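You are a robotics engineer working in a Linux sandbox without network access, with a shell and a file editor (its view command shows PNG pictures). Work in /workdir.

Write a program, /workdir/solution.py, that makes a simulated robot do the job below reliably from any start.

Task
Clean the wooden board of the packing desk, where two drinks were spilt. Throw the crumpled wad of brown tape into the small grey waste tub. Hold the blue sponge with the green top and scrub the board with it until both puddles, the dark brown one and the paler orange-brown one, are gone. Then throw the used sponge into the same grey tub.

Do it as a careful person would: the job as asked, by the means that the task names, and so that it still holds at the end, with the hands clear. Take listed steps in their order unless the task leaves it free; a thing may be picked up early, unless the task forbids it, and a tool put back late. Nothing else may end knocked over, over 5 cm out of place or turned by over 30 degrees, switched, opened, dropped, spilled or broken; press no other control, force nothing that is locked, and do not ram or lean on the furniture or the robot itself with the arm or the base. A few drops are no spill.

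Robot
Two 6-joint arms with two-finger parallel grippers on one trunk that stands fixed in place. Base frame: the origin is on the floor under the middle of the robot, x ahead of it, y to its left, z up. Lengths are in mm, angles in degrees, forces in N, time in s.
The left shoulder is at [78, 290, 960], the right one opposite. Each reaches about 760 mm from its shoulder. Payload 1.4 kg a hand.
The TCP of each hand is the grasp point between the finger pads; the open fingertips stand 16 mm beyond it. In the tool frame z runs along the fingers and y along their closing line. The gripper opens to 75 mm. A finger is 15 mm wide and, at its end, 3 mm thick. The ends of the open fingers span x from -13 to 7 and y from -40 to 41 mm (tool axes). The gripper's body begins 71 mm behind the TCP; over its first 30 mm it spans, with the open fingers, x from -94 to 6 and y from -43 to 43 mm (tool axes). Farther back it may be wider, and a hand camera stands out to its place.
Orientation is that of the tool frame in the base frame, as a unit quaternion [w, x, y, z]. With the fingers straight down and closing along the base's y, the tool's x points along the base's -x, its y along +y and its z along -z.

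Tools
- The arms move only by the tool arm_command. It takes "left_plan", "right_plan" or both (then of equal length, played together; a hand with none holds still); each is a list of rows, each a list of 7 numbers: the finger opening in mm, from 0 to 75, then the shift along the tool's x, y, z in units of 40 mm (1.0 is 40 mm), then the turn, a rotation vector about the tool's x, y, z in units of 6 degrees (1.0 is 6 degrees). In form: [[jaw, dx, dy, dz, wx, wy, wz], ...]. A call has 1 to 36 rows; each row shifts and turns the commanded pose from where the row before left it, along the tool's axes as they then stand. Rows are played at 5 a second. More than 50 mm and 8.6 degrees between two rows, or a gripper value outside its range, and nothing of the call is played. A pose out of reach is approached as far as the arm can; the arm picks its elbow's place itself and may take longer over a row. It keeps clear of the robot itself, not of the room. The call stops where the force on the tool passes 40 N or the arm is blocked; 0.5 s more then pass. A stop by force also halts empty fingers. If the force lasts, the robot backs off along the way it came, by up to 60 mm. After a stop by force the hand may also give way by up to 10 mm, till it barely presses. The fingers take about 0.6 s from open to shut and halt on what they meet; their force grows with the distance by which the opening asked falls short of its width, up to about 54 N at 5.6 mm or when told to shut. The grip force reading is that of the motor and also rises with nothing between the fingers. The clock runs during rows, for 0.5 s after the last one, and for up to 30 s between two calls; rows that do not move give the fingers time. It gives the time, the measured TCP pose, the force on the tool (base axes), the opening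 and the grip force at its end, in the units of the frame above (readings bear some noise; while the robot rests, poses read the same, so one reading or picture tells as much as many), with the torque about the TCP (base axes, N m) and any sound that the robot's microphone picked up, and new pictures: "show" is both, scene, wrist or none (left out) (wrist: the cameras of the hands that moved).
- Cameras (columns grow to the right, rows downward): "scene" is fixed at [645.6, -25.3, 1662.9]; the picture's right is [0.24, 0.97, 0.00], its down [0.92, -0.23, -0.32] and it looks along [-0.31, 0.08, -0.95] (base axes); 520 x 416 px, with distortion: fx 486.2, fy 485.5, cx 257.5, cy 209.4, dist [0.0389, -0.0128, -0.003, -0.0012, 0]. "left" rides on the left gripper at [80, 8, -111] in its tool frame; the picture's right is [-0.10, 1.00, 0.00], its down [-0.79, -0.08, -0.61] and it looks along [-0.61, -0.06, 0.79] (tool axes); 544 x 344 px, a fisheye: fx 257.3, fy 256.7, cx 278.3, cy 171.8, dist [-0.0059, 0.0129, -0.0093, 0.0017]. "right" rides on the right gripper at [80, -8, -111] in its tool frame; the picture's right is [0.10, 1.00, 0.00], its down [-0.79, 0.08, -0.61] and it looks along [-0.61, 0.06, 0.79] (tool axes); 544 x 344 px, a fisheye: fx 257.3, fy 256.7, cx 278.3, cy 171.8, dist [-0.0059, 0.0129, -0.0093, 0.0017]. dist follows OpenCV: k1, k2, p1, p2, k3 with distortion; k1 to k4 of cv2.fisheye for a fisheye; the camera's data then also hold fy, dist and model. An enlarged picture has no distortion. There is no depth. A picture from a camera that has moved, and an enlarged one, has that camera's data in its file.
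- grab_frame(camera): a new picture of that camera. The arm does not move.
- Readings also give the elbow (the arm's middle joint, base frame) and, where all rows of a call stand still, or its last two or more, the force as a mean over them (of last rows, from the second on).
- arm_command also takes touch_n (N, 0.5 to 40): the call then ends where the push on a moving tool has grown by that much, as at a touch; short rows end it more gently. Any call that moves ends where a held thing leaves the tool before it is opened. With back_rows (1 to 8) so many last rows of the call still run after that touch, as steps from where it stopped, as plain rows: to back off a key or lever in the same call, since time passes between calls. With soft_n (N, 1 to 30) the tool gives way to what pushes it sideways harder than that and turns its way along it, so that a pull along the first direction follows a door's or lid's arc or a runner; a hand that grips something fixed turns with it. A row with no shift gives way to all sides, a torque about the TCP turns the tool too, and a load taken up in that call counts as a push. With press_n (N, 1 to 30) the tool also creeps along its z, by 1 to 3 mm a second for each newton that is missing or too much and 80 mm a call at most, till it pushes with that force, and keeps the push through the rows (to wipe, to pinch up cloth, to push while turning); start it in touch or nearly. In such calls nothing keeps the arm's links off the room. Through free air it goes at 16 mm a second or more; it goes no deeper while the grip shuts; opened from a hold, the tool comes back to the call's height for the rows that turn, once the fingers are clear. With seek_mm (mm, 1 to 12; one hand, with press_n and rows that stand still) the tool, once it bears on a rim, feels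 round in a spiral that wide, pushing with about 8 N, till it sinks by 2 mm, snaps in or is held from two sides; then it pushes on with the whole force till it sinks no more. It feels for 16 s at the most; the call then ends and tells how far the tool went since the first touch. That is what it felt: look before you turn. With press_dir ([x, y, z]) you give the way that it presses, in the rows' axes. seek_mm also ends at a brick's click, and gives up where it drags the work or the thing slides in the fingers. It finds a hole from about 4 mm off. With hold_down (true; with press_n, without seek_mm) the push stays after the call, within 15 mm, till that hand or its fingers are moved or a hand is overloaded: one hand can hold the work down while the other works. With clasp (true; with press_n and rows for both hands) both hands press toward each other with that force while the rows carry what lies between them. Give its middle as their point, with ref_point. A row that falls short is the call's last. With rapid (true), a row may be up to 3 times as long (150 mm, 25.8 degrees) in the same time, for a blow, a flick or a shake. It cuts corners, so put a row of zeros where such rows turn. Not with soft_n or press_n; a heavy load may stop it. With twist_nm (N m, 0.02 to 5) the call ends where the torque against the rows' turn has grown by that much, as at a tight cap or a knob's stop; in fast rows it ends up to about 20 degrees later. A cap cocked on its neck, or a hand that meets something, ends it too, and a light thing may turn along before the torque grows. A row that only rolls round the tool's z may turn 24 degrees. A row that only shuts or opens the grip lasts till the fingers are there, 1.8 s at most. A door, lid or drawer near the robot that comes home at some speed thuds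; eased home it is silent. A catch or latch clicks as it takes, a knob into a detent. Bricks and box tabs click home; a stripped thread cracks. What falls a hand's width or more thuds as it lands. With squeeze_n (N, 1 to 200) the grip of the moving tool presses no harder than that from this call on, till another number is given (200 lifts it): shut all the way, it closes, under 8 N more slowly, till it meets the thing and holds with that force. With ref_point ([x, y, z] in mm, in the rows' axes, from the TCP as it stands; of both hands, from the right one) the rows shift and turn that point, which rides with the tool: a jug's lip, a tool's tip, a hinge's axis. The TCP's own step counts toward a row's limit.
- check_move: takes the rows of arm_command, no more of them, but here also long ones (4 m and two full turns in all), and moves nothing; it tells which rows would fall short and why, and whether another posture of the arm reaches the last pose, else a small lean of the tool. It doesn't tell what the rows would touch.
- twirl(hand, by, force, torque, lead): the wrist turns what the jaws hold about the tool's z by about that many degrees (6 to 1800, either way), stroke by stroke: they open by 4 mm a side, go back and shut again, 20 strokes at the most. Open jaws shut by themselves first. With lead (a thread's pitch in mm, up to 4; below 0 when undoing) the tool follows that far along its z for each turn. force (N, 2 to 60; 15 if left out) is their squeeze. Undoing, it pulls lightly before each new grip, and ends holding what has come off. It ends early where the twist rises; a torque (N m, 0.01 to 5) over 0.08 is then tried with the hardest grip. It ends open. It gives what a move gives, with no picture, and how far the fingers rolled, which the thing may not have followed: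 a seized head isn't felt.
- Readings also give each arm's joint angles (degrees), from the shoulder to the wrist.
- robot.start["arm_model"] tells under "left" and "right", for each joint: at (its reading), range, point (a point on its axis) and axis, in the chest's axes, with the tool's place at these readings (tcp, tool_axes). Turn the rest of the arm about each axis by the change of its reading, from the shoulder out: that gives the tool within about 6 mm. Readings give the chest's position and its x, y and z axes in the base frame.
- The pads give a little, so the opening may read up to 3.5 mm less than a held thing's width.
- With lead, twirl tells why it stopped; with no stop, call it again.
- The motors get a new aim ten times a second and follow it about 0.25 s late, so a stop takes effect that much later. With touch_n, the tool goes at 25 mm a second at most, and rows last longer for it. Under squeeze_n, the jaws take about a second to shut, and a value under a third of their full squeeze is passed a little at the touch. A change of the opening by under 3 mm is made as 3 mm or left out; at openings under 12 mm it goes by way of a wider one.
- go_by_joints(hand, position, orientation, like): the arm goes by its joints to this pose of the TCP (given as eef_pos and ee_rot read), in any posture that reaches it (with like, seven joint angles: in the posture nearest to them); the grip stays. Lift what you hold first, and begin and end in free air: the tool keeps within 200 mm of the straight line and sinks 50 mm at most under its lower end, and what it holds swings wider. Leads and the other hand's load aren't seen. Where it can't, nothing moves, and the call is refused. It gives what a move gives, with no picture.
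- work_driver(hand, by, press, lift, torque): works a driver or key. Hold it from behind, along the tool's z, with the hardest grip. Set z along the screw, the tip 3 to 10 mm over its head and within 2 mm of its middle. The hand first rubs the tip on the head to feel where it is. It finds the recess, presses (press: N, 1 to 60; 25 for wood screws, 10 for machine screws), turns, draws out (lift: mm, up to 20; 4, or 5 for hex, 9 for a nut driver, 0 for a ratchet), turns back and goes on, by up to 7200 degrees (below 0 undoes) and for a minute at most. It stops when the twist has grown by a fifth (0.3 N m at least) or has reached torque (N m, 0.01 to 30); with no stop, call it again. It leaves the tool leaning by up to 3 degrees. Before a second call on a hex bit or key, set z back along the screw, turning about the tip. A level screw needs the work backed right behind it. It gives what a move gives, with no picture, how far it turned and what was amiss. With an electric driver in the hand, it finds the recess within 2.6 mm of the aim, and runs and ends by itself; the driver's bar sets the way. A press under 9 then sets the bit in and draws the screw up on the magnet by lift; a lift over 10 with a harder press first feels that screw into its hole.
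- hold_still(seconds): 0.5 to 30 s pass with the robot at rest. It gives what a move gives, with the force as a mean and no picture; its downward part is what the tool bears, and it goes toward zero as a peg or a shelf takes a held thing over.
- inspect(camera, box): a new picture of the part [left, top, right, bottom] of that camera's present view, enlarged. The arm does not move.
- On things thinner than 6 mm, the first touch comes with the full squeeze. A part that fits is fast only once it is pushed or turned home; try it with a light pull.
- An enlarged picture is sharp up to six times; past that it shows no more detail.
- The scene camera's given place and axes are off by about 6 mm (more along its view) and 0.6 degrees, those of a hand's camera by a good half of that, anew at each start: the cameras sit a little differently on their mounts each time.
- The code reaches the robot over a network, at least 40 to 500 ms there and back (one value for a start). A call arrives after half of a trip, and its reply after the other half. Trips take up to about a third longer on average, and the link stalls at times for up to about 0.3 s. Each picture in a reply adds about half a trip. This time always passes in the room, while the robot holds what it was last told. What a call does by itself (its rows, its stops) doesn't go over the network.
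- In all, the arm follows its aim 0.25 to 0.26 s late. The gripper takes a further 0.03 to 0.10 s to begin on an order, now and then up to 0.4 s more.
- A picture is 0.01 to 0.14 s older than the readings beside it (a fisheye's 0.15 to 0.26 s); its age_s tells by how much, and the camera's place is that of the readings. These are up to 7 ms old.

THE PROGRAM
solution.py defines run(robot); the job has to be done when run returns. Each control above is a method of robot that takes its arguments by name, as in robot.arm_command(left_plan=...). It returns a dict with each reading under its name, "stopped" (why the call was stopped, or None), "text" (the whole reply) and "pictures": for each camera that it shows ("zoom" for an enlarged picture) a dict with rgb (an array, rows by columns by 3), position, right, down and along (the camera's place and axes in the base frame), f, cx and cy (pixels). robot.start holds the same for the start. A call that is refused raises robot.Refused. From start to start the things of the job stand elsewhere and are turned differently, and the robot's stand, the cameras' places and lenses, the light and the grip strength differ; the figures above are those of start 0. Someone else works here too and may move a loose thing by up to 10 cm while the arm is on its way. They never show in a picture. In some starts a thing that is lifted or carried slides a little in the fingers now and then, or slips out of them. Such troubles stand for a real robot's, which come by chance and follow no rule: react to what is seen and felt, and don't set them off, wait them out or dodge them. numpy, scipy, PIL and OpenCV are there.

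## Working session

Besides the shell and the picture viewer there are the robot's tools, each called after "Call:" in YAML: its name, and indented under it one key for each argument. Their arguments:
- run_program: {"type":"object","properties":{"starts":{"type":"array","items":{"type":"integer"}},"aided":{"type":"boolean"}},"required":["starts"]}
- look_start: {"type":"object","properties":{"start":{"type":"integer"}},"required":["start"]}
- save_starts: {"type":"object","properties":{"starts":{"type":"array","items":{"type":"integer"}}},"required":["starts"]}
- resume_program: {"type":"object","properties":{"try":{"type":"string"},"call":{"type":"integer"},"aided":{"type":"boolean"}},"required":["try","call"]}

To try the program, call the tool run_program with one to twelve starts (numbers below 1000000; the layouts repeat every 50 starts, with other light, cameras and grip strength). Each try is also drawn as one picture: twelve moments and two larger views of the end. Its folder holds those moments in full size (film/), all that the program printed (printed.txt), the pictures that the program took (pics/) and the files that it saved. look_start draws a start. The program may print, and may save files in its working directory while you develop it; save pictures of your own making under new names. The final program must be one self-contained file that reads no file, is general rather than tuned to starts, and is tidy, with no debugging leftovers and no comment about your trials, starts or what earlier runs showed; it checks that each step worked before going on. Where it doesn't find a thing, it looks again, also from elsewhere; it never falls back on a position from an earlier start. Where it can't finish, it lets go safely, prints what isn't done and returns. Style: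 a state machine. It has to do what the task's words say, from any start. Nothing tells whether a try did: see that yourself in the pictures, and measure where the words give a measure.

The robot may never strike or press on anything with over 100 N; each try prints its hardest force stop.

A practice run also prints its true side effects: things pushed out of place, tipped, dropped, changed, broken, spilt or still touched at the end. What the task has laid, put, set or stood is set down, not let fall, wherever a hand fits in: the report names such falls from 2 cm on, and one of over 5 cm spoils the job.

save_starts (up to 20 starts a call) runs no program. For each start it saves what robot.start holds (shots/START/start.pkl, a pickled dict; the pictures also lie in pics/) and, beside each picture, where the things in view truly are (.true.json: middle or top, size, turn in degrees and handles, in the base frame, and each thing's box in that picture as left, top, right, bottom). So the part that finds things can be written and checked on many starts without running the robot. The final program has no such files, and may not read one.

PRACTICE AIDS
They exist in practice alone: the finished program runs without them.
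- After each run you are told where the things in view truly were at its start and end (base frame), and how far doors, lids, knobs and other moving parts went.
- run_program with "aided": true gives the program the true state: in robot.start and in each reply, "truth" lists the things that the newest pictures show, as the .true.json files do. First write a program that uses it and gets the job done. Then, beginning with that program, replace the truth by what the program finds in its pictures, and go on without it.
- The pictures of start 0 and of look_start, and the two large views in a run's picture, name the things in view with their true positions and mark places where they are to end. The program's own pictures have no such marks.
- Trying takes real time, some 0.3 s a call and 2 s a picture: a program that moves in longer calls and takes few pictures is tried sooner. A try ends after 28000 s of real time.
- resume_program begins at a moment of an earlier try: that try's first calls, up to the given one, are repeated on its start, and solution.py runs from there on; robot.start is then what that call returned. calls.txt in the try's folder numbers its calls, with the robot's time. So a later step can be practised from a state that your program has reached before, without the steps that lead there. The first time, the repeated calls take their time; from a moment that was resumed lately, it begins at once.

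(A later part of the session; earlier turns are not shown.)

View /workdir/view/a.png

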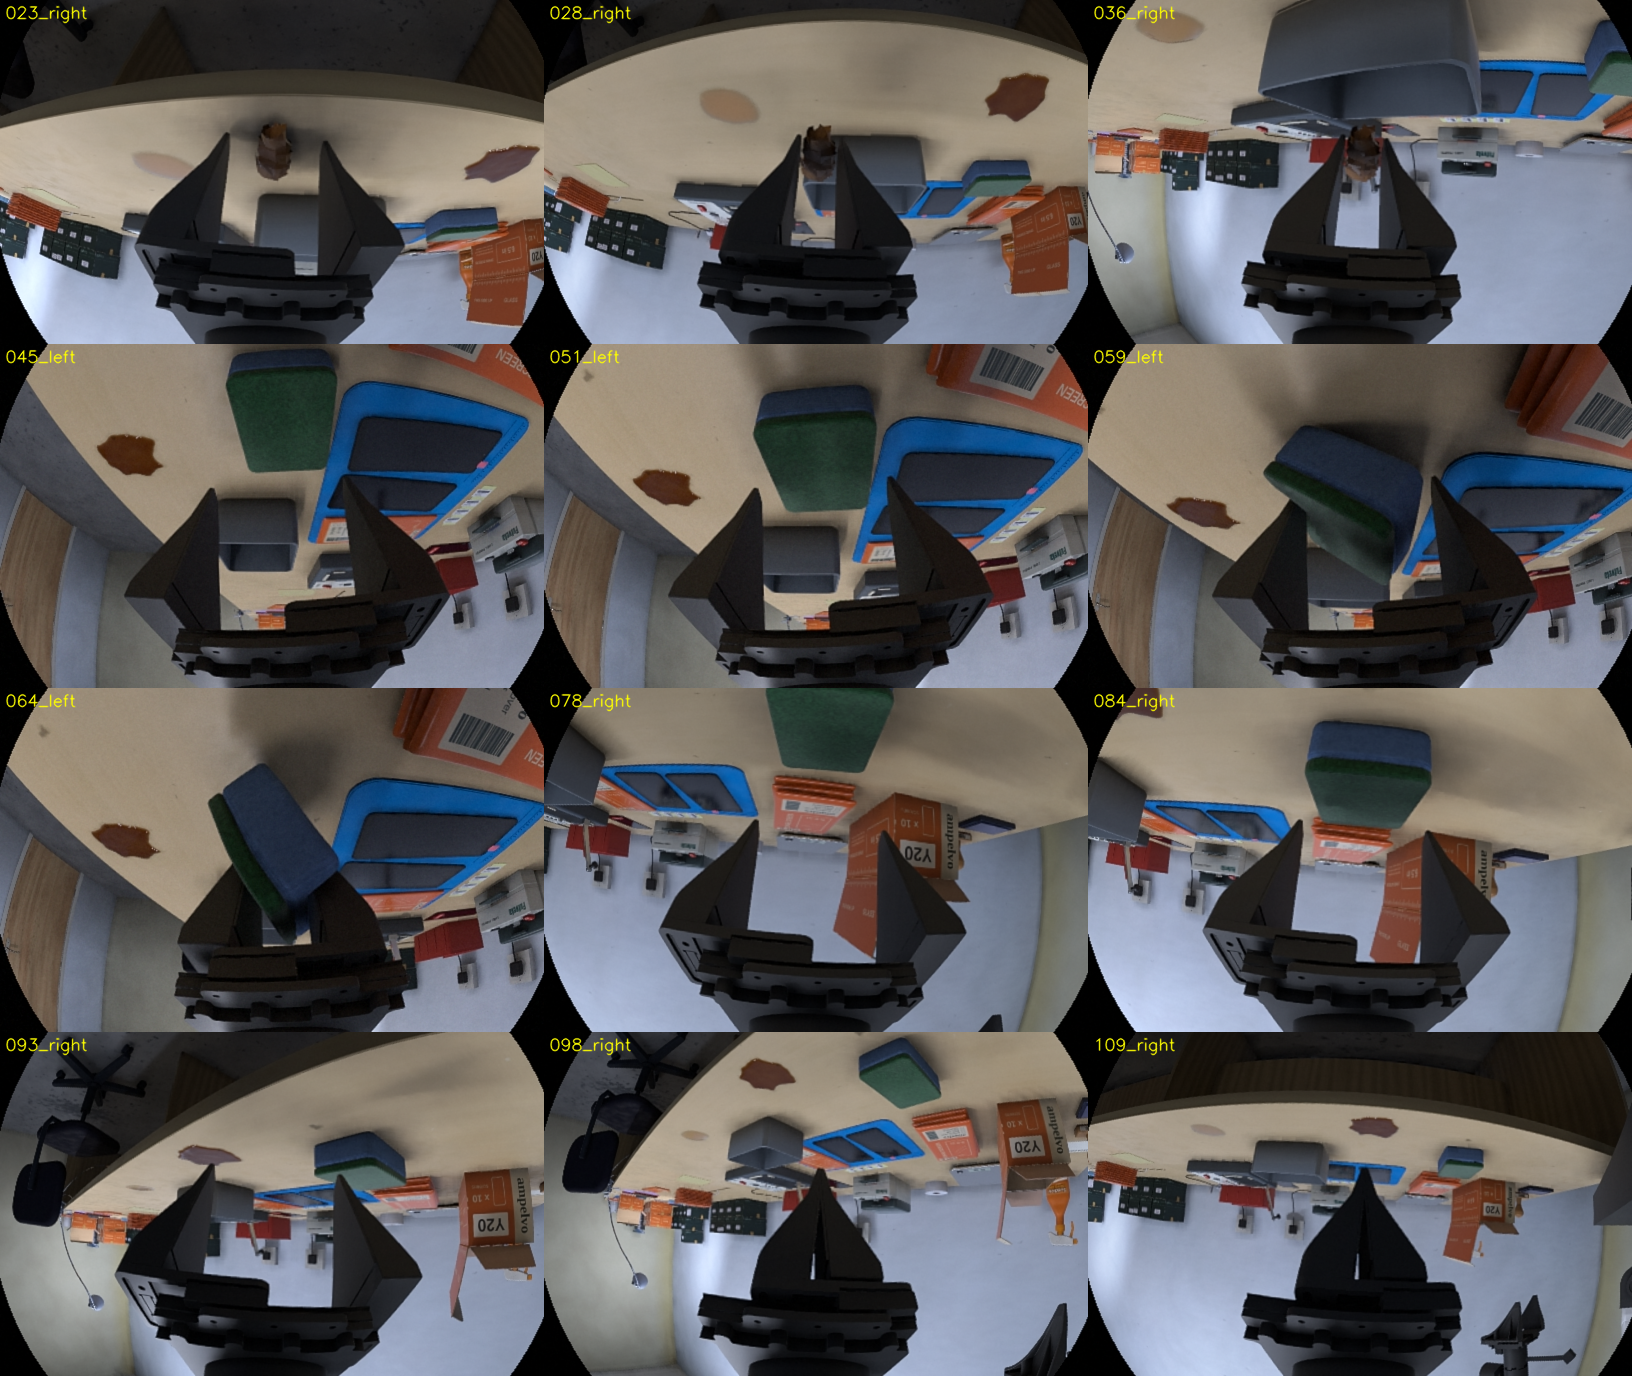

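```bash
cd /workdir; ls; ls src dev runs; wc -l src/*; cat src/1_head.py src/2_vision.py
```

```text
__pycache__
dev
pics
runs
shots
solution.py
src
start0
view
dev:
build.sh
col.py
geo.py
kin.py
lib0.py
m.py
mont.py
t1.py
t2.py
t3.py
u.py

runs:
003_start0
004_start0
005_start0
006_start4
007_start4

src:
1_head.py
2_vision.py
3_arm.py
4_plan.py
5_job.py
9_debug.py
  124 src/1_head.py
  230 src/2_vision.py
  188 src/3_arm.py
   97 src/4_plan.py
  261 src/5_job.py
   36 src/9_debug.py
  936 total
"""Clean the packing desk: bin the tape wad, scrub both puddles away, bin the sponge.

A state machine (see Job.run).  The scene camera finds the things and checks the
result of each step; the hand cameras guide the last centimetres.  Lengths are in
mm and angles in degrees, in the robot's base frame, unless a name says otherwise.
"""
from dataclasses import dataclass, replace

import cv2
import numpy as np
from scipy.optimize import least_squares
from scipy.spatial.transform import Rotation

BOARD_Z = 750.0
WORK_AREA = (200.0, 860.0, -380.0, 440.0)    # x and y limits of what the arms can reach
UP = np.array([0.0, 0.0, 1.0])


# --------------------------------------------------------------------------- geometry

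def unit(angle):
    return np.array([np.cos(np.radians(angle)), np.sin(np.radians(angle))])


def bearing(vector):
    return float(np.degrees(np.arctan2(vector[1], vector[0])))


def wrap(angle, period=360.0):
    return (angle + period / 2) % period - period / 2


def at(xy, z):
    return np.array([xy[0], xy[1], z], float)


FINGERS_DOWN = np.diag([-1.0, 1.0, -1.0])


@dataclass
class Pose:
    """Fingers down, leaning forward by tilt, rolled about the forward line, facing heading."""
    position: np.ndarray
    heading: float
    tilt: float
    roll: float = 0.0

    @classmethod
    def of(cls, position, axes):
        pitch, roll, heading = Rotation.from_matrix(axes @ FINGERS_DOWN).as_euler("yxz", degrees=True)
        return cls(np.array(position, float), heading, -pitch, roll)

    @property
    def angles(self):
        return np.array([self.heading, self.tilt, self.roll], float)

    @property
    def axes(self):
        lean = Rotation.from_euler("yxz", [-self.tilt, self.roll, self.heading], degrees=True)
        return lean.as_matrix() @ FINGERS_DOWN

    @property
    def xy(self):
        return self.position[:2]

    @property
    def z(self):
        return self.position[2]

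    def at_height(self, z):
        return replace(self, position=at(self.xy, z))

    def over(self, xy):
        return replace(self, position=at(xy, self.z))

    def toward(self, other, share):
        return Pose(self.position + share * (other.position - self.position),
                    *(self.angles + share * (other.angles - self.angles)))

    def carry(self, tool_points):
        """Points of the tool frame in the base frame."""
        return self.position + tool_points @ self.axes.T


@dataclass
class Box:
    """A thing that stands on the board, as an upright box with rounded corners."""
    xy: np.ndarray
    yaw: float              # of the long side
    length: float
    width: float
    height: float
    corner: float = 9.0
    foot: float = BOARD_Z

    def local(self, points):
        offset = np.asarray(points)[..., :2] - self.xy
        return offset @ unit(self.yaw), offset @ unit(self.yaw + 90)

    def outline_distance(self, points):
        """Signed distance to the outline as seen from above; negative inside."""
        along, across = self.local(points)
        a = np.abs(along) - self.length / 2 + self.corner
        b = np.abs(across) - self.width / 2 + self.corner
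        return (np.hypot(np.maximum(a, 0), np.maximum(b, 0))
                + np.minimum(np.maximum(a, b), 0) - self.corner)

    def distance(self, points):
        side = self.outline_distance(points)
        above = np.asarray(points)[..., 2] - self.foot - self.height
        return (np.hypot(np.maximum(side, 0), np.maximum(above, 0))
                + np.minimum(np.maximum(side, above), 0))

    def grid(self, n=5):
        """Points that cover the footprint."""
        a, b = np.meshgrid(np.linspace(-0.5, 0.5, n), np.linspace(-0.5, 0.5, n))
        return (self.xy + np.outer(a.ravel() * self.length, unit(self.yaw))
                + np.outer(b.ravel() * self.width, unit(self.yaw + 90)))


TUB = Box(np.zeros(2), 0.0, 130.0, 100.0, 60.0, corner=14.0)
SPONGE = Box(np.zeros(2), 0.0, 90.0, 60.0, 32.0, corner=8.0)
WAD = Box(np.zeros(2), 0.0, 50.0, 26.0, 20.0, corner=10.0)


# ----------------------------------------------------------------------------- vision

def project(picture, points):
    """Columns and rows at which a picture shows these points."""
    offset = np.asarray(points, float) - picture["position"]
    x, y, z = (offset @ np.asarray(picture[axis]) for axis in ("right", "down", "along"))
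    k = picture.get("dist")
    if picture.get("model") == "fisheye":
        radius = np.hypot(x, y) + 1e-9
        angle = np.minimum(np.arctan2(radius, z), 1.5)
        scale = angle * np.polyval([k[3], k[2], k[1], k[0], 1.0], angle ** 2) / radius
        u, v = x * scale, y * scale
    else:
        u, v = x / np.maximum(z, 1e-3), y / np.maximum(z, 1e-3)
        if k is not None:
            r2 = np.minimum(u * u + v * v, 1.5)
            scale = np.polyval([k[4], k[1], k[0], 1.0], r2)
            u, v = (u * scale + 2 * k[2] * u * v + k[3] * (r2 + 2 * u * u),
                    v * scale + 2 * k[3] * u * v + k[2] * (r2 + 2 * v * v))
    return picture["cx"] + picture["f"] * u, picture["cy"] + picture.get("fy", picture["f"]) * v


def around(xy, reach):
    return xy[0] - reach, xy[0] + reach, xy[1] - reach, xy[1] + reach


@dataclass
class Blob:
    mask: np.ndarray
    points: np.ndarray
    xy: np.ndarray
    area: float
    length: float
    width: float
    yaw: float


class View:
    """A picture laid flat on the board, with its colours told relative to the wood."""

    def __init__(self, picture, area=WORK_AREA, cell=1.5):
        self.camera = np.asarray(picture["position"], float)
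        self.origin, self.cell = np.array([area[0], area[2]], float), cell
        x, y = np.meshgrid(np.arange(area[0], area[1], cell), np.arange(area[2], area[3], cell),
                           indexing="ij")
        self.xy = np.dstack([x, y])
        u, v = project(picture, np.dstack([x, y, np.full_like(x, BOARD_Z)]))
        rows, columns = picture["rgb"].shape[:2]
        self.seen = (u > 1) & (u < columns - 2) & (v > 1) & (v < rows - 2)
        if picture.get("model") == "fisheye":
            self.seen &= np.hypot(u - picture["cx"], v - picture["cy"]) < 0.98 * picture["f"]
        self.rgb = cv2.remap(cv2.GaussianBlur(picture["rgb"].astype("f4"), (0, 0), 0.6),
                             u.astype("f4"), v.astype("f4"), cv2.INTER_LINEAR)
        log = np.log(self.rgb + 4)
        colour = np.dstack([log[..., 0] - log[..., 1], log[..., 1] - log[..., 2], log[..., 1]])
        self.red, self.yellow, self.light = np.moveaxis(colour - self._wood_colour(colour), 2, 0)
        self.glare = self.rgb[..., 0] > 250
        warmth = self.red + self.yellow
        self.brown = np.where(self.seen, warmth + 0.3 * np.minimum(self.light, 0), 0)
        self.wood = self.seen & (self.light > -0.9) & (np.abs(self.red) < 0.13) & (
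            (np.abs(warmth) < 0.2) | self.glare & (warmth < 0))
        self.dark = self.light < -1.25
        self.board = self._board()

    def _wood_colour(self, colour):
        """The commonest colour among the light, warm pixels."""
        red, yellow, light = np.moveaxis(colour, 2, 0)
        likely = (self.seen & (self.rgb[..., 0] < 250) & (red > -0.06) & (red < 0.3)
                  & (yellow > -0.03) & (yellow < 0.45) & (red + yellow > 0.04) & (light > 4.1))
        if likely.sum() < 50:
            return np.array([0.08, 0.12, 5.1])
        samples = colour[likely]
        samples = samples[samples[:, 2] > np.percentile(samples[:, 2], 80) - 0.35]
        return np.median(samples, axis=0)

    def _board(self):
        """The convex outline of the wood, and so of the board with all that stands on it."""
        patches = self.blobs(self.opened(self.wood, 14), 1500)
        if not patches:
            return np.zeros_like(self.seen)
        return self.hull(np.any([p.mask for p in patches if p.area > 0.2 * patches[0].area], axis=0))

    def _morph(self, mask, operation, size):
        n = 2 * max(1, round(size / self.cell / 2)) + 1
        disc = cv2.getStructuringElement(cv2.MORPH_ELLIPSE, (n, n))
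        return cv2.morphologyEx(mask.astype("u1"), operation, disc) > 0

    def opened(self, mask, size):
        return self._morph(mask, cv2.MORPH_OPEN, size)

    def closed(self, mask, size):
        return self._morph(mask, cv2.MORPH_CLOSE, size)

    def grown(self, mask, margin):
        return self._morph(mask, cv2.MORPH_DILATE, 2 * margin)

    @staticmethod
    def filled(mask):
        outlines = cv2.findContours(mask.astype("u1"), cv2.RETR_EXTERNAL, cv2.CHAIN_APPROX_NONE)[0]
        return cv2.drawContours(np.zeros(mask.shape, "u1"), outlines, -1, 1, cv2.FILLED) > 0

    @staticmethod
    def hull(mask):
        corners = cv2.convexHull(np.argwhere(mask)[:, ::-1].astype("i4"))
        return cv2.fillConvexPoly(np.zeros(mask.shape, "u1"), corners, 1) > 0

    def depth_in(self, mask):
        """For each cell, how far inside the mask it lies."""
        padded = np.pad(mask.astype("u1"), 1)
        return cv2.distanceTransform(padded, cv2.DIST_L2, 5)[1:-1, 1:-1] * self.cell

    def sample(self, layer, points):
        cells = np.round((np.asarray(points)[..., :2] - self.origin) / self.cell).astype(int)
        cells = np.clip(cells, 0, np.array(layer.shape[:2]) - 1)
        return layer[cells[..., 0], cells[..., 1]]

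    def blobs(self, mask, least_area):
        """The mask's connected patches, largest first."""
        count, labels, stats, _ = cv2.connectedComponentsWithStats(mask.astype("u1"))
        found = []
        for label in range(1, count):
            area = stats[label, cv2.CC_STAT_AREA] * self.cell ** 2
            if area >= least_area:
                patch = labels == label
                points = self.xy[patch]
                offsets = points - points.mean(axis=0)
                axes = np.linalg.eigh(offsets.T @ offsets)[1]
                width, length = np.ptp(offsets @ axes, axis=0) + self.cell
                found.append(Blob(patch, points, points.mean(axis=0), area, length, width,
                                  bearing(axes[:, 1])))
        return sorted(found, key=lambda blob: -blob.area)

    def raised(self, points, z):
        """Where things lie that appear at these points of the board but are at height z."""
        share = (self.camera[2] - z) / (self.camera[2] - BOARD_Z)
        return self.camera[:2] + (points - self.camera[:2]) * share

    def box_distance(self, box, points):
        """Signed distance by which the sight lines to these points pass the box."""
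        levels = box.foot + box.height * np.linspace(0, 1, 7)
        return np.min([box.outline_distance(self.raised(points, z)) for z in levels], axis=0)

    def fit_box(self, blob, shape, hidden, free_height=False):
        """Place the shape so that its silhouette meets the blob's; gives (box, misfit).

        The hand's true height is not known well, so for its camera the shape may also
        rise or sink.
        """
        rim = max(cv2.findContours(blob.mask.astype("u1"), cv2.RETR_EXTERNAL,
                                   cv2.CHAIN_APPROX_NONE)[0], key=len)[:, 0, ::-1]
        inner = (rim > 0).all(axis=1) & (rim < np.array(blob.mask.shape) - 1).all(axis=1)
        rim = rim[inner & ~self.grown(hidden | ~self.seen, 3)[rim[:, 0], rim[:, 1]]]
        if len(rim) * self.cell < shape.length + shape.width:
            return None, np.inf
        points = self.xy[rim[:, 0], rim[:, 1]][::max(1, len(rim) // 120)]

        def placed(p):
            return replace(shape, xy=p[:2], yaw=p[2], foot=shape.foot + p[3] * free_height)

        def misses(p):
            return np.append(self.box_distance(placed(p), points) + self.cell / 2, p[3] / 12)

        middle = self.raised(blob.xy, shape.foot + shape.height / 2)
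        best = min((least_squares(misses, [*middle, blob.yaw + turn, 0.0], loss="cauchy",
                                  f_scale=2.5, diff_step=1e-4, max_nfev=40)
                    for turn in (0, 45, 90, 135)), key=lambda fit: fit.cost)
        return placed(best.x), float(np.mean(np.minimum(np.abs(best.fun), 10)))

    def best_box(self, blobs, shape, hidden, free_height, tolerance):
        fits = [self.fit_box(blob, shape, hidden, free_height) for blob in blobs[:4]]
        box, misfit = min(fits, key=lambda fit: fit[1], default=(None, np.inf))
        self.misfit = misfit
        return box if misfit < tolerance else None

    def green(self):
        return self.seen & (self.red < -0.33) & (self.yellow > -0.1) & (self.light < -0.1)

    def find_tub(self, close_up=False):
        cool = self.red + self.yellow + 0.15 * self.light < -0.22
        grey = self.board & self.seen & cool & ~self.glare & (self.red > -0.45) & (self.yellow > -0.55)
        lit = self.opened(grey & (self.light > -0.9), 20)
        grey &= (self.light > -1.5) | self.grown(lit, 25)
        blobs = [blob for blob in self.blobs(self.opened(self.closed(grey, 4), 20), 10000)
                 if lit[blob.mask].mean() > 0.1]
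        return self.best_box(blobs, TUB, ~self.board, close_up, 3.5)

    def find_sponge(self, close_up=False):
        """The sponge, found by its green layer."""
        layer = replace(SPONGE, foot=BOARD_Z + 24, height=8.0)
        green = self.opened(self.closed(self.green(), 4), 8)
        top = self.best_box(self.blobs(green, 2500), layer, self.dark & ~green & close_up,
                            close_up, 3.0)
        return top and replace(top, foot=top.foot - 24, height=SPONGE.height)

    def packaging(self):
        """The red-orange cartons and pouches, with their labels."""
        orange = self.seen & (self.red > 0.33) & (self.red > self.yellow + 0.04)
        hulls = [self.hull(blob.mask) for blob in self.blobs(self.closed(orange, 8), 700)]
        return np.any(hulls + [np.zeros_like(orange)], axis=0)

    def against_wood(self, layer, reach=35):
        """A layer less the level that it has on the clean wood nearby."""
        weight = self.opened(self.wood & (np.abs(self.brown) < 0.15), 8).astype("f4")

        def blur(values):
            return cv2.GaussianBlur(values.astype("f4"), (0, 0), reach / self.cell)

        for _ in range(3):
            difference = layer - blur(layer * weight) / (blur(weight) + 1e-3)
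            spread = np.median(np.abs(difference[weight > 0])) if weight.any() else 0
            weight = weight * (np.abs(difference) < 0.01 + 5 * spread)
        return difference

    def brown_patches(self):
        """Brown patches with wood around them, each with the strength of its colour."""
        brown, light = self.against_wood(self.brown), self.against_wood(self.light)
        usable = (self.seen & self.grown(self.board, 6) & (light > -1.7)
                  & ~self.grown(self.packaging(), 8))
        tinted = usable & (brown > 0.075) & (self.red > -0.02)
        glint = usable & (light > 0.17) & self.grown(tinted, 20)
        mask = self.closed(tinted, 4) | self.closed(glint | tinted & self.grown(glint, 12), 12)
        patches = []
        for blob in self.blobs(self.opened(self.filled(mask), 6), 150):
            ring = self.grown(blob.mask, 14) & ~self.grown(blob.mask, 5) & self.seen
            coloured = blob.mask & tinted
            if (self.wood[ring].mean() > 0.35 and coloured.sum() > 0.08 * blob.mask.sum()
                    and np.median((self.red - self.yellow)[coloured]) < 0.08):
                patches.append((blob, float(np.percentile(brown[coloured], 90))))
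        return patches
```

```bash
cd /workdir; cat src/3_arm.py src/4_plan.py
```

```text
# -------------------------------------------------------------------------------- arms

OPEN = 75.0
CAMERA_ON_TOOL = np.array([80.0, 0.0, -111.0])
MAX_ROWS = 36


def gripper_points(opening):
    """Points on the outside of the tapered fingers, the body and the camera (tool frame)."""
    points = []
    for share in np.linspace(0, 1, 9):
        for x in np.linspace(7, -13 - 60 * share, 4):
            points += [(x, side * (opening / 2 + 3 + 18 * share), 16 - 80 * share) for side in (-1, 1)]
    points += [(x, y, -71) for x in (6, -44, -94) for y in (-58, 0, 58)]
    points += [CAMERA_ON_TOOL + (x, y, z) for x in (-13, 13) for y in (-22, 22) for z in (-13, 13)]
    return np.array(points, float)


def tip_depth(pose, opening):
    """How far the lowest fingertip is below the grasp point."""
    tips = np.array([(x, y, 16.0) for x in (-13, 7) for y in (-opening / 2, opening / 2)])
    return -float((tips @ pose.axes.T)[:, 2].min())


class Kinematics:
    """Tells which poses an arm reaches with its elbow bent and its joints off their ends."""
    JOINTS = [0, 1, 3, 4, 5, 6]

    def __init__(self, start, side):
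        model = start["arm_model"][side]
        chest_axes, chest = np.array(start["chest axes"]).T, np.array(start["chest position"])
        self.rest = np.radians(model["at"])[self.JOINTS]
        self.limits = np.radians(np.array(model["range"])[self.JOINTS] + [4, -4])
        self.limits[2, 0] = np.radians(30)
        self.pivots = np.array(model["point"])[self.JOINTS] @ chest_axes.T + chest
        self.spins = np.array(model["axis"])[self.JOINTS] @ chest_axes.T
        self.spins /= np.linalg.norm(self.spins, axis=1)[:, None]
        self.tcp = chest_axes @ np.array(model["tcp"]) + chest
        self.tool = chest_axes @ np.array(model["tool_axes"]).T
        self.base = self.pivots[0, :2]

    def forward(self, joints):
        """TCP, tool axes, joint axes and joint places for rows of joint angles (radians)."""
        turn, shift = np.tile(np.eye(3), (len(joints), 1, 1)), np.zeros((len(joints), 3))
        spins, pivots = [], []
        for spin, pivot, change in zip(self.spins, self.pivots, (joints - self.rest).T):
            spins.append(turn @ spin)
            pivots.append(turn @ pivot + shift)
            turn = turn @ Rotation.from_rotvec(np.outer(change, spin)).as_matrix()
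            shift = pivots[-1] - turn @ pivot
        return turn @ self.tcp + shift, turn @ self.tool, np.stack(spins, 1), np.stack(pivots, 1)

    def solve(self, poses):
        """Joint angles for each pose, and whether they reach it."""
        positions = np.array([pose.position for pose in poses])
        angles = np.array([(-pose.tilt, pose.roll, pose.heading) for pose in poses])
        axes = Rotation.from_euler("yxz", angles, degrees=True).as_matrix() @ FINGERS_DOWN
        radial = np.arctan2(*(positions[:, :2] - self.base).T[::-1])
        joints = np.tile(np.radians([0.0, 55, 60, 55, 90, 0]), (len(poses), 1))
        joints[:, 0] = radial * np.sign(self.spins[0, 2])
        joints[:, 5] = (np.radians(angles[:, 2]) - radial) * np.sign(self.spins[5, 2])
        for _ in range(25):
            joints = np.clip(joints, *self.limits.T)
            tcp, tool, spins, pivots = self.forward(joints)
            twist = Rotation.from_matrix(axes @ tool.transpose(0, 2, 1)).as_rotvec()
            error = np.hstack([positions - tcp, 200 * twist])
            slopes = np.concatenate([np.cross(spins, tcp[:, None] - pivots), 200 * spins], axis=2)
            step = np.linalg.solve(slopes @ slopes.transpose(0, 2, 1) + 200 * np.eye(6),
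                                   slopes @ error[..., None])[..., 0]
            joints = joints + step / np.maximum(1, np.abs(step).max(axis=1, keepdims=True) / 0.4)
        return joints, np.linalg.norm(error, axis=1) < 1.0

    def reaches(self, poses):
        return self.solve(poses)[1]

    def cheapest(self, options):
        """Of (cost, poses) options, the poses of the cheapest one that is wholly in reach."""
        options = sorted(options, key=lambda option: option[0])
        for first in range(0, len(options), 150):
            batch = [poses for _, poses in options[first:first + 150]]
            reached = iter(self.reaches([pose for poses in batch for pose in poses]))
            for poses in batch:
                if all([next(reached) for _ in poses]):
                    return poses
        return None

    def skeleton(self, pose):
        """Points along the arm's links and the hand in this pose."""
        joints = self.solve([pose])[0]
        chain = [*self.forward(joints)[3][0, 1:], pose.position]
        return np.vstack([np.linspace(a, b, 8) for a, b in zip(chain, chain[1:])])


class Arm:
    """One arm, moved to poses in the base frame.

    Rows of arm_command are steps from the commanded pose, which the soft arm trails and
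    which cannot be read; `aim` keeps track of it.
    """

    def __init__(self, robot, side):
        self.robot, self.side = robot, side
        self.model = Kinematics(robot.start, side)
        self._read(robot.start)
        self.aim = self.pose
        self.opening = OPEN if self.width > OPEN - 3 else 0.0
        self.offset = np.zeros(2)     # from the scene camera's places to this arm's readings

    def _read(self, reply):
        w, x, y, z = reply[f"{self.side}_ee_rot"]
        self.pose = Pose.of(reply[f"{self.side}_eef_pos"], Rotation.from_quat([x, y, z, w]).as_matrix())
        self.width = reply[f"{self.side}_grip_width"]
        self.force = np.array(reply[f"{self.side}_force"])
        self.stopped = reply["stopped"]

    def radial(self, xy):
        return bearing(xy - self.model.base)

    def distance(self, xy):
        return float(np.linalg.norm(xy - self.model.base))

    def _play(self, path, **options):
        """Play one row for each pose of the path; False if the robot stopped it."""
        for first in range(0, len(path), MAX_ROWS):
            rows = []
            for pose in path[first:first + MAX_ROWS]:
                axes = self.aim.axes
                turn = Rotation.from_matrix(axes.T @ pose.axes).as_rotvec(degrees=True)
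                shift = axes.T @ (pose.position - self.aim.position)
                rows.append([float(value) for value in (self.opening, *shift / 40, *turn / 6)])
                self.aim = pose
            self._read(self.robot.arm_command(**{f"{self.side}_plan": rows}, **options))
            if self.stopped:
                self.aim = self.pose
                return False
        return True

    def _path(self, poses, step):
        path, last = [], self.aim
        for pose in poses:
            rows = max(np.linalg.norm(pose.position - last.position) / step,
                       np.abs(pose.angles - last.angles).sum() / 6, 1)
            rows = int(np.ceil(rows))
            path += [last.toward(pose, (row + 1) / rows) for row in range(rows)]
            last = pose
        return path

    def move(self, *poses, step=30):
        """Go through free air.  There the arm rests close to its aim, which corrects `aim`."""
        done = self._play(self._path(poses, step))
        self.aim = Pose(self.pose.position + np.clip(self.aim.position - self.pose.position, -6, 6),
                        *(self.pose.angles + np.clip(self.aim.angles - self.pose.angles, -1, 1)))
        return done

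    def settle(self, pose, tolerance=2.0, step=12):
        """Go to a pose nearby and make up for the lag until the reading agrees with it."""
        for _ in range(3):
            miss = pose.position - self.pose.position
            if not self._play(self._path([replace(pose, position=self.aim.position + miss)], step)):
                return False
            if np.linalg.norm(pose.position - self.pose.position) < tolerance:
                break
        return True

    def rise(self, z, step=15):
        return self.aim.z >= z or self.move(self.aim.at_height(z), step=step)

    def lower_to_touch(self, lowest, newtons):
        """Go straight down until something bears on the hand; False if nothing did."""
        return not self._play(self._path([self.aim.at_height(lowest)], 3), touch_n=newtons)

    def rub(self, places, newtons, step):
        """Press down and slide through these places; a place repeated is a pause."""
        poses = [self.aim.over(xy) for xy in places]
        down = (self.aim.axes.T @ -UP).tolist()
        done = self._play(self._path(poses, step), press_n=newtons, press_dir=down)
        return done

    def set_jaws(self, opening, squeeze=200):
        self.opening = opening
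        return self._play([self.aim] * 2, squeeze_n=squeeze)

    def look(self, xy, reach):
        self._play([self.aim])
        picture = self.robot.grab_frame(camera=self.side)["pictures"][self.side]
        return View(picture, around(xy, reach), 1.0)


# ---------------------------------------------------------------------------- planning

TRAVEL_Z = 850.0            # at this height the hand and its load pass over the tub
RIM_Z = BOARD_Z + TUB.height
TUB_WALL = 4.0
SPONGE_GRIP_HEIGHT = 7.0    # of the fingertips above the board


def shortfall(value, wanted):
    return max(0.0, wanted - value)


def with_tips_at(pose, opening, height):
    return pose.at_height(BOARD_Z + height + tip_depth(pose, opening))


def crowding(pose, opening, obstacles, wanted=12.0):
    """By how much the gripper in this pose comes nearer to the obstacles than is wanted."""
    points = pose.carry(gripper_points(opening))
    return sum(shortfall(box.distance(points).min(), wanted) for box in obstacles)


def with_reserve(arm, pose, spare=10.0):
    """The pose, the one above it, and both a little farther out, to leave room to correct."""
    poses = [pose, pose.at_height(TRAVEL_Z)]
    return poses + [p.over(p.xy + spare * unit(arm.radial(p.xy))) for p in poses]


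def plan_wad_grip(arm, wad, obstacles):
    """The best (cost, pose, opening) in which this arm takes the wad, or None."""
    options, details = [], {}
    for turn in range(-105, 106, 7):
        heading = arm.radial(wad.xy) + turn
        skew = abs(wrap(heading - wad.yaw, 180))
        across = np.hypot(wad.length * unit(skew)[1], wad.width * unit(skew)[0])
        for tilt in (15, 25, 35, 45):
            for roll in (0, -10, 10):
                for room in (30, 18):
                    opening = min(OPEN, across + room)
                    pose = with_tips_at(Pose(at(wad.xy, 0), heading, tilt, roll), opening, 0)
                    cost = (min(skew ** 2 / 30, 45 + (90 - skew) ** 2 / 10) + abs(tilt - 25) / 3
                            + abs(roll) + abs(turn) / 12 + (30 - room)
                            + 5 * crowding(pose, opening, obstacles))
                    options.append((cost, with_reserve(arm, pose)))
                    details[id(options[-1][1])] = cost, pose, opening
    best = arm.model.cheapest(options)
    return best and details[id(best)]


def sponge_grips(arm, sponge, obstacles, tilts, rolls=(0,)):
    """(cost, pose) for ways to take the sponge across its width."""
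    for half_turn in (0, 180):
        turn = wrap(sponge.yaw + half_turn - arm.radial(sponge.xy))
        heading = arm.radial(sponge.xy) + turn
        for tilt in tilts:
            for roll in rolls:
                for ahead in (0, -10, 10):
                    pose = Pose(at(sponge.xy + ahead * unit(heading), 0), heading, tilt, roll)
                    pose = with_tips_at(pose, OPEN, SPONGE_GRIP_HEIGHT)
                    cost = (abs(tilt - 25) / 3 + 2 * abs(roll) + abs(ahead) + abs(turn) / 12
                            + 3 * crowding(pose, OPEN, obstacles))
                    yield cost, pose


def plan_drop(arm, tub, load, tilt):
    """The pose from which a load (points in the tool frame) falls most freely into the tub."""
    opening = replace(tub, length=tub.length - 2 * TUB_WALL, width=tub.width - 2 * TUB_WALL)
    lowest_parts = np.vstack([load, gripper_points(OPEN)[:16]])
    radial = arm.radial(tub.xy)
    options = []
    for turn in range(-100, 101, 5):
        for extra_tilt in (0, 8, 16, 24, 32, 40):
            for roll in (0, 12, 24, 36, 48):
                if tilt + extra_tilt > 62:
                    continue
                pose = Pose(np.zeros(3), radial + turn, tilt + extra_tilt, -np.sign(turn) * roll)
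                height = RIM_Z + 10 - pose.carry(lowest_parts)[:, 2].min()
                points = pose.carry(load)[:, :2]
                for short in (0, 7, 14):
                    xy = tub.xy - short * unit(radial) - points.mean(axis=0)
                    margin = -opening.outline_distance(points + xy).max()
                    cost = -min(margin, 20) + roll / 8 + extra_tilt / 8 + short / 4 + abs(turn) / 40
                    options.append((cost, [replace(pose, position=at(xy, height))]))
    best = arm.model.cheapest(options)
    return best and best[0]


def load_points(shape, grip):
    """Points round the foot and top of a thing held from this grip, in the tool frame."""
    around_it = np.array([unit(angle) for angle in range(0, 360, 15)])
    inner = np.sign(around_it) * (np.array([shape.length, shape.width]) / 2 - shape.corner)
    local = inner + shape.corner * around_it
    ring = shape.xy + local @ np.array([unit(shape.yaw), unit(shape.yaw + 90)])
    points = [at(xy, z) for xy in ring for z in (shape.foot, shape.foot + shape.height)]
    return (np.array(points) - grip.position) @ grip.axes
```

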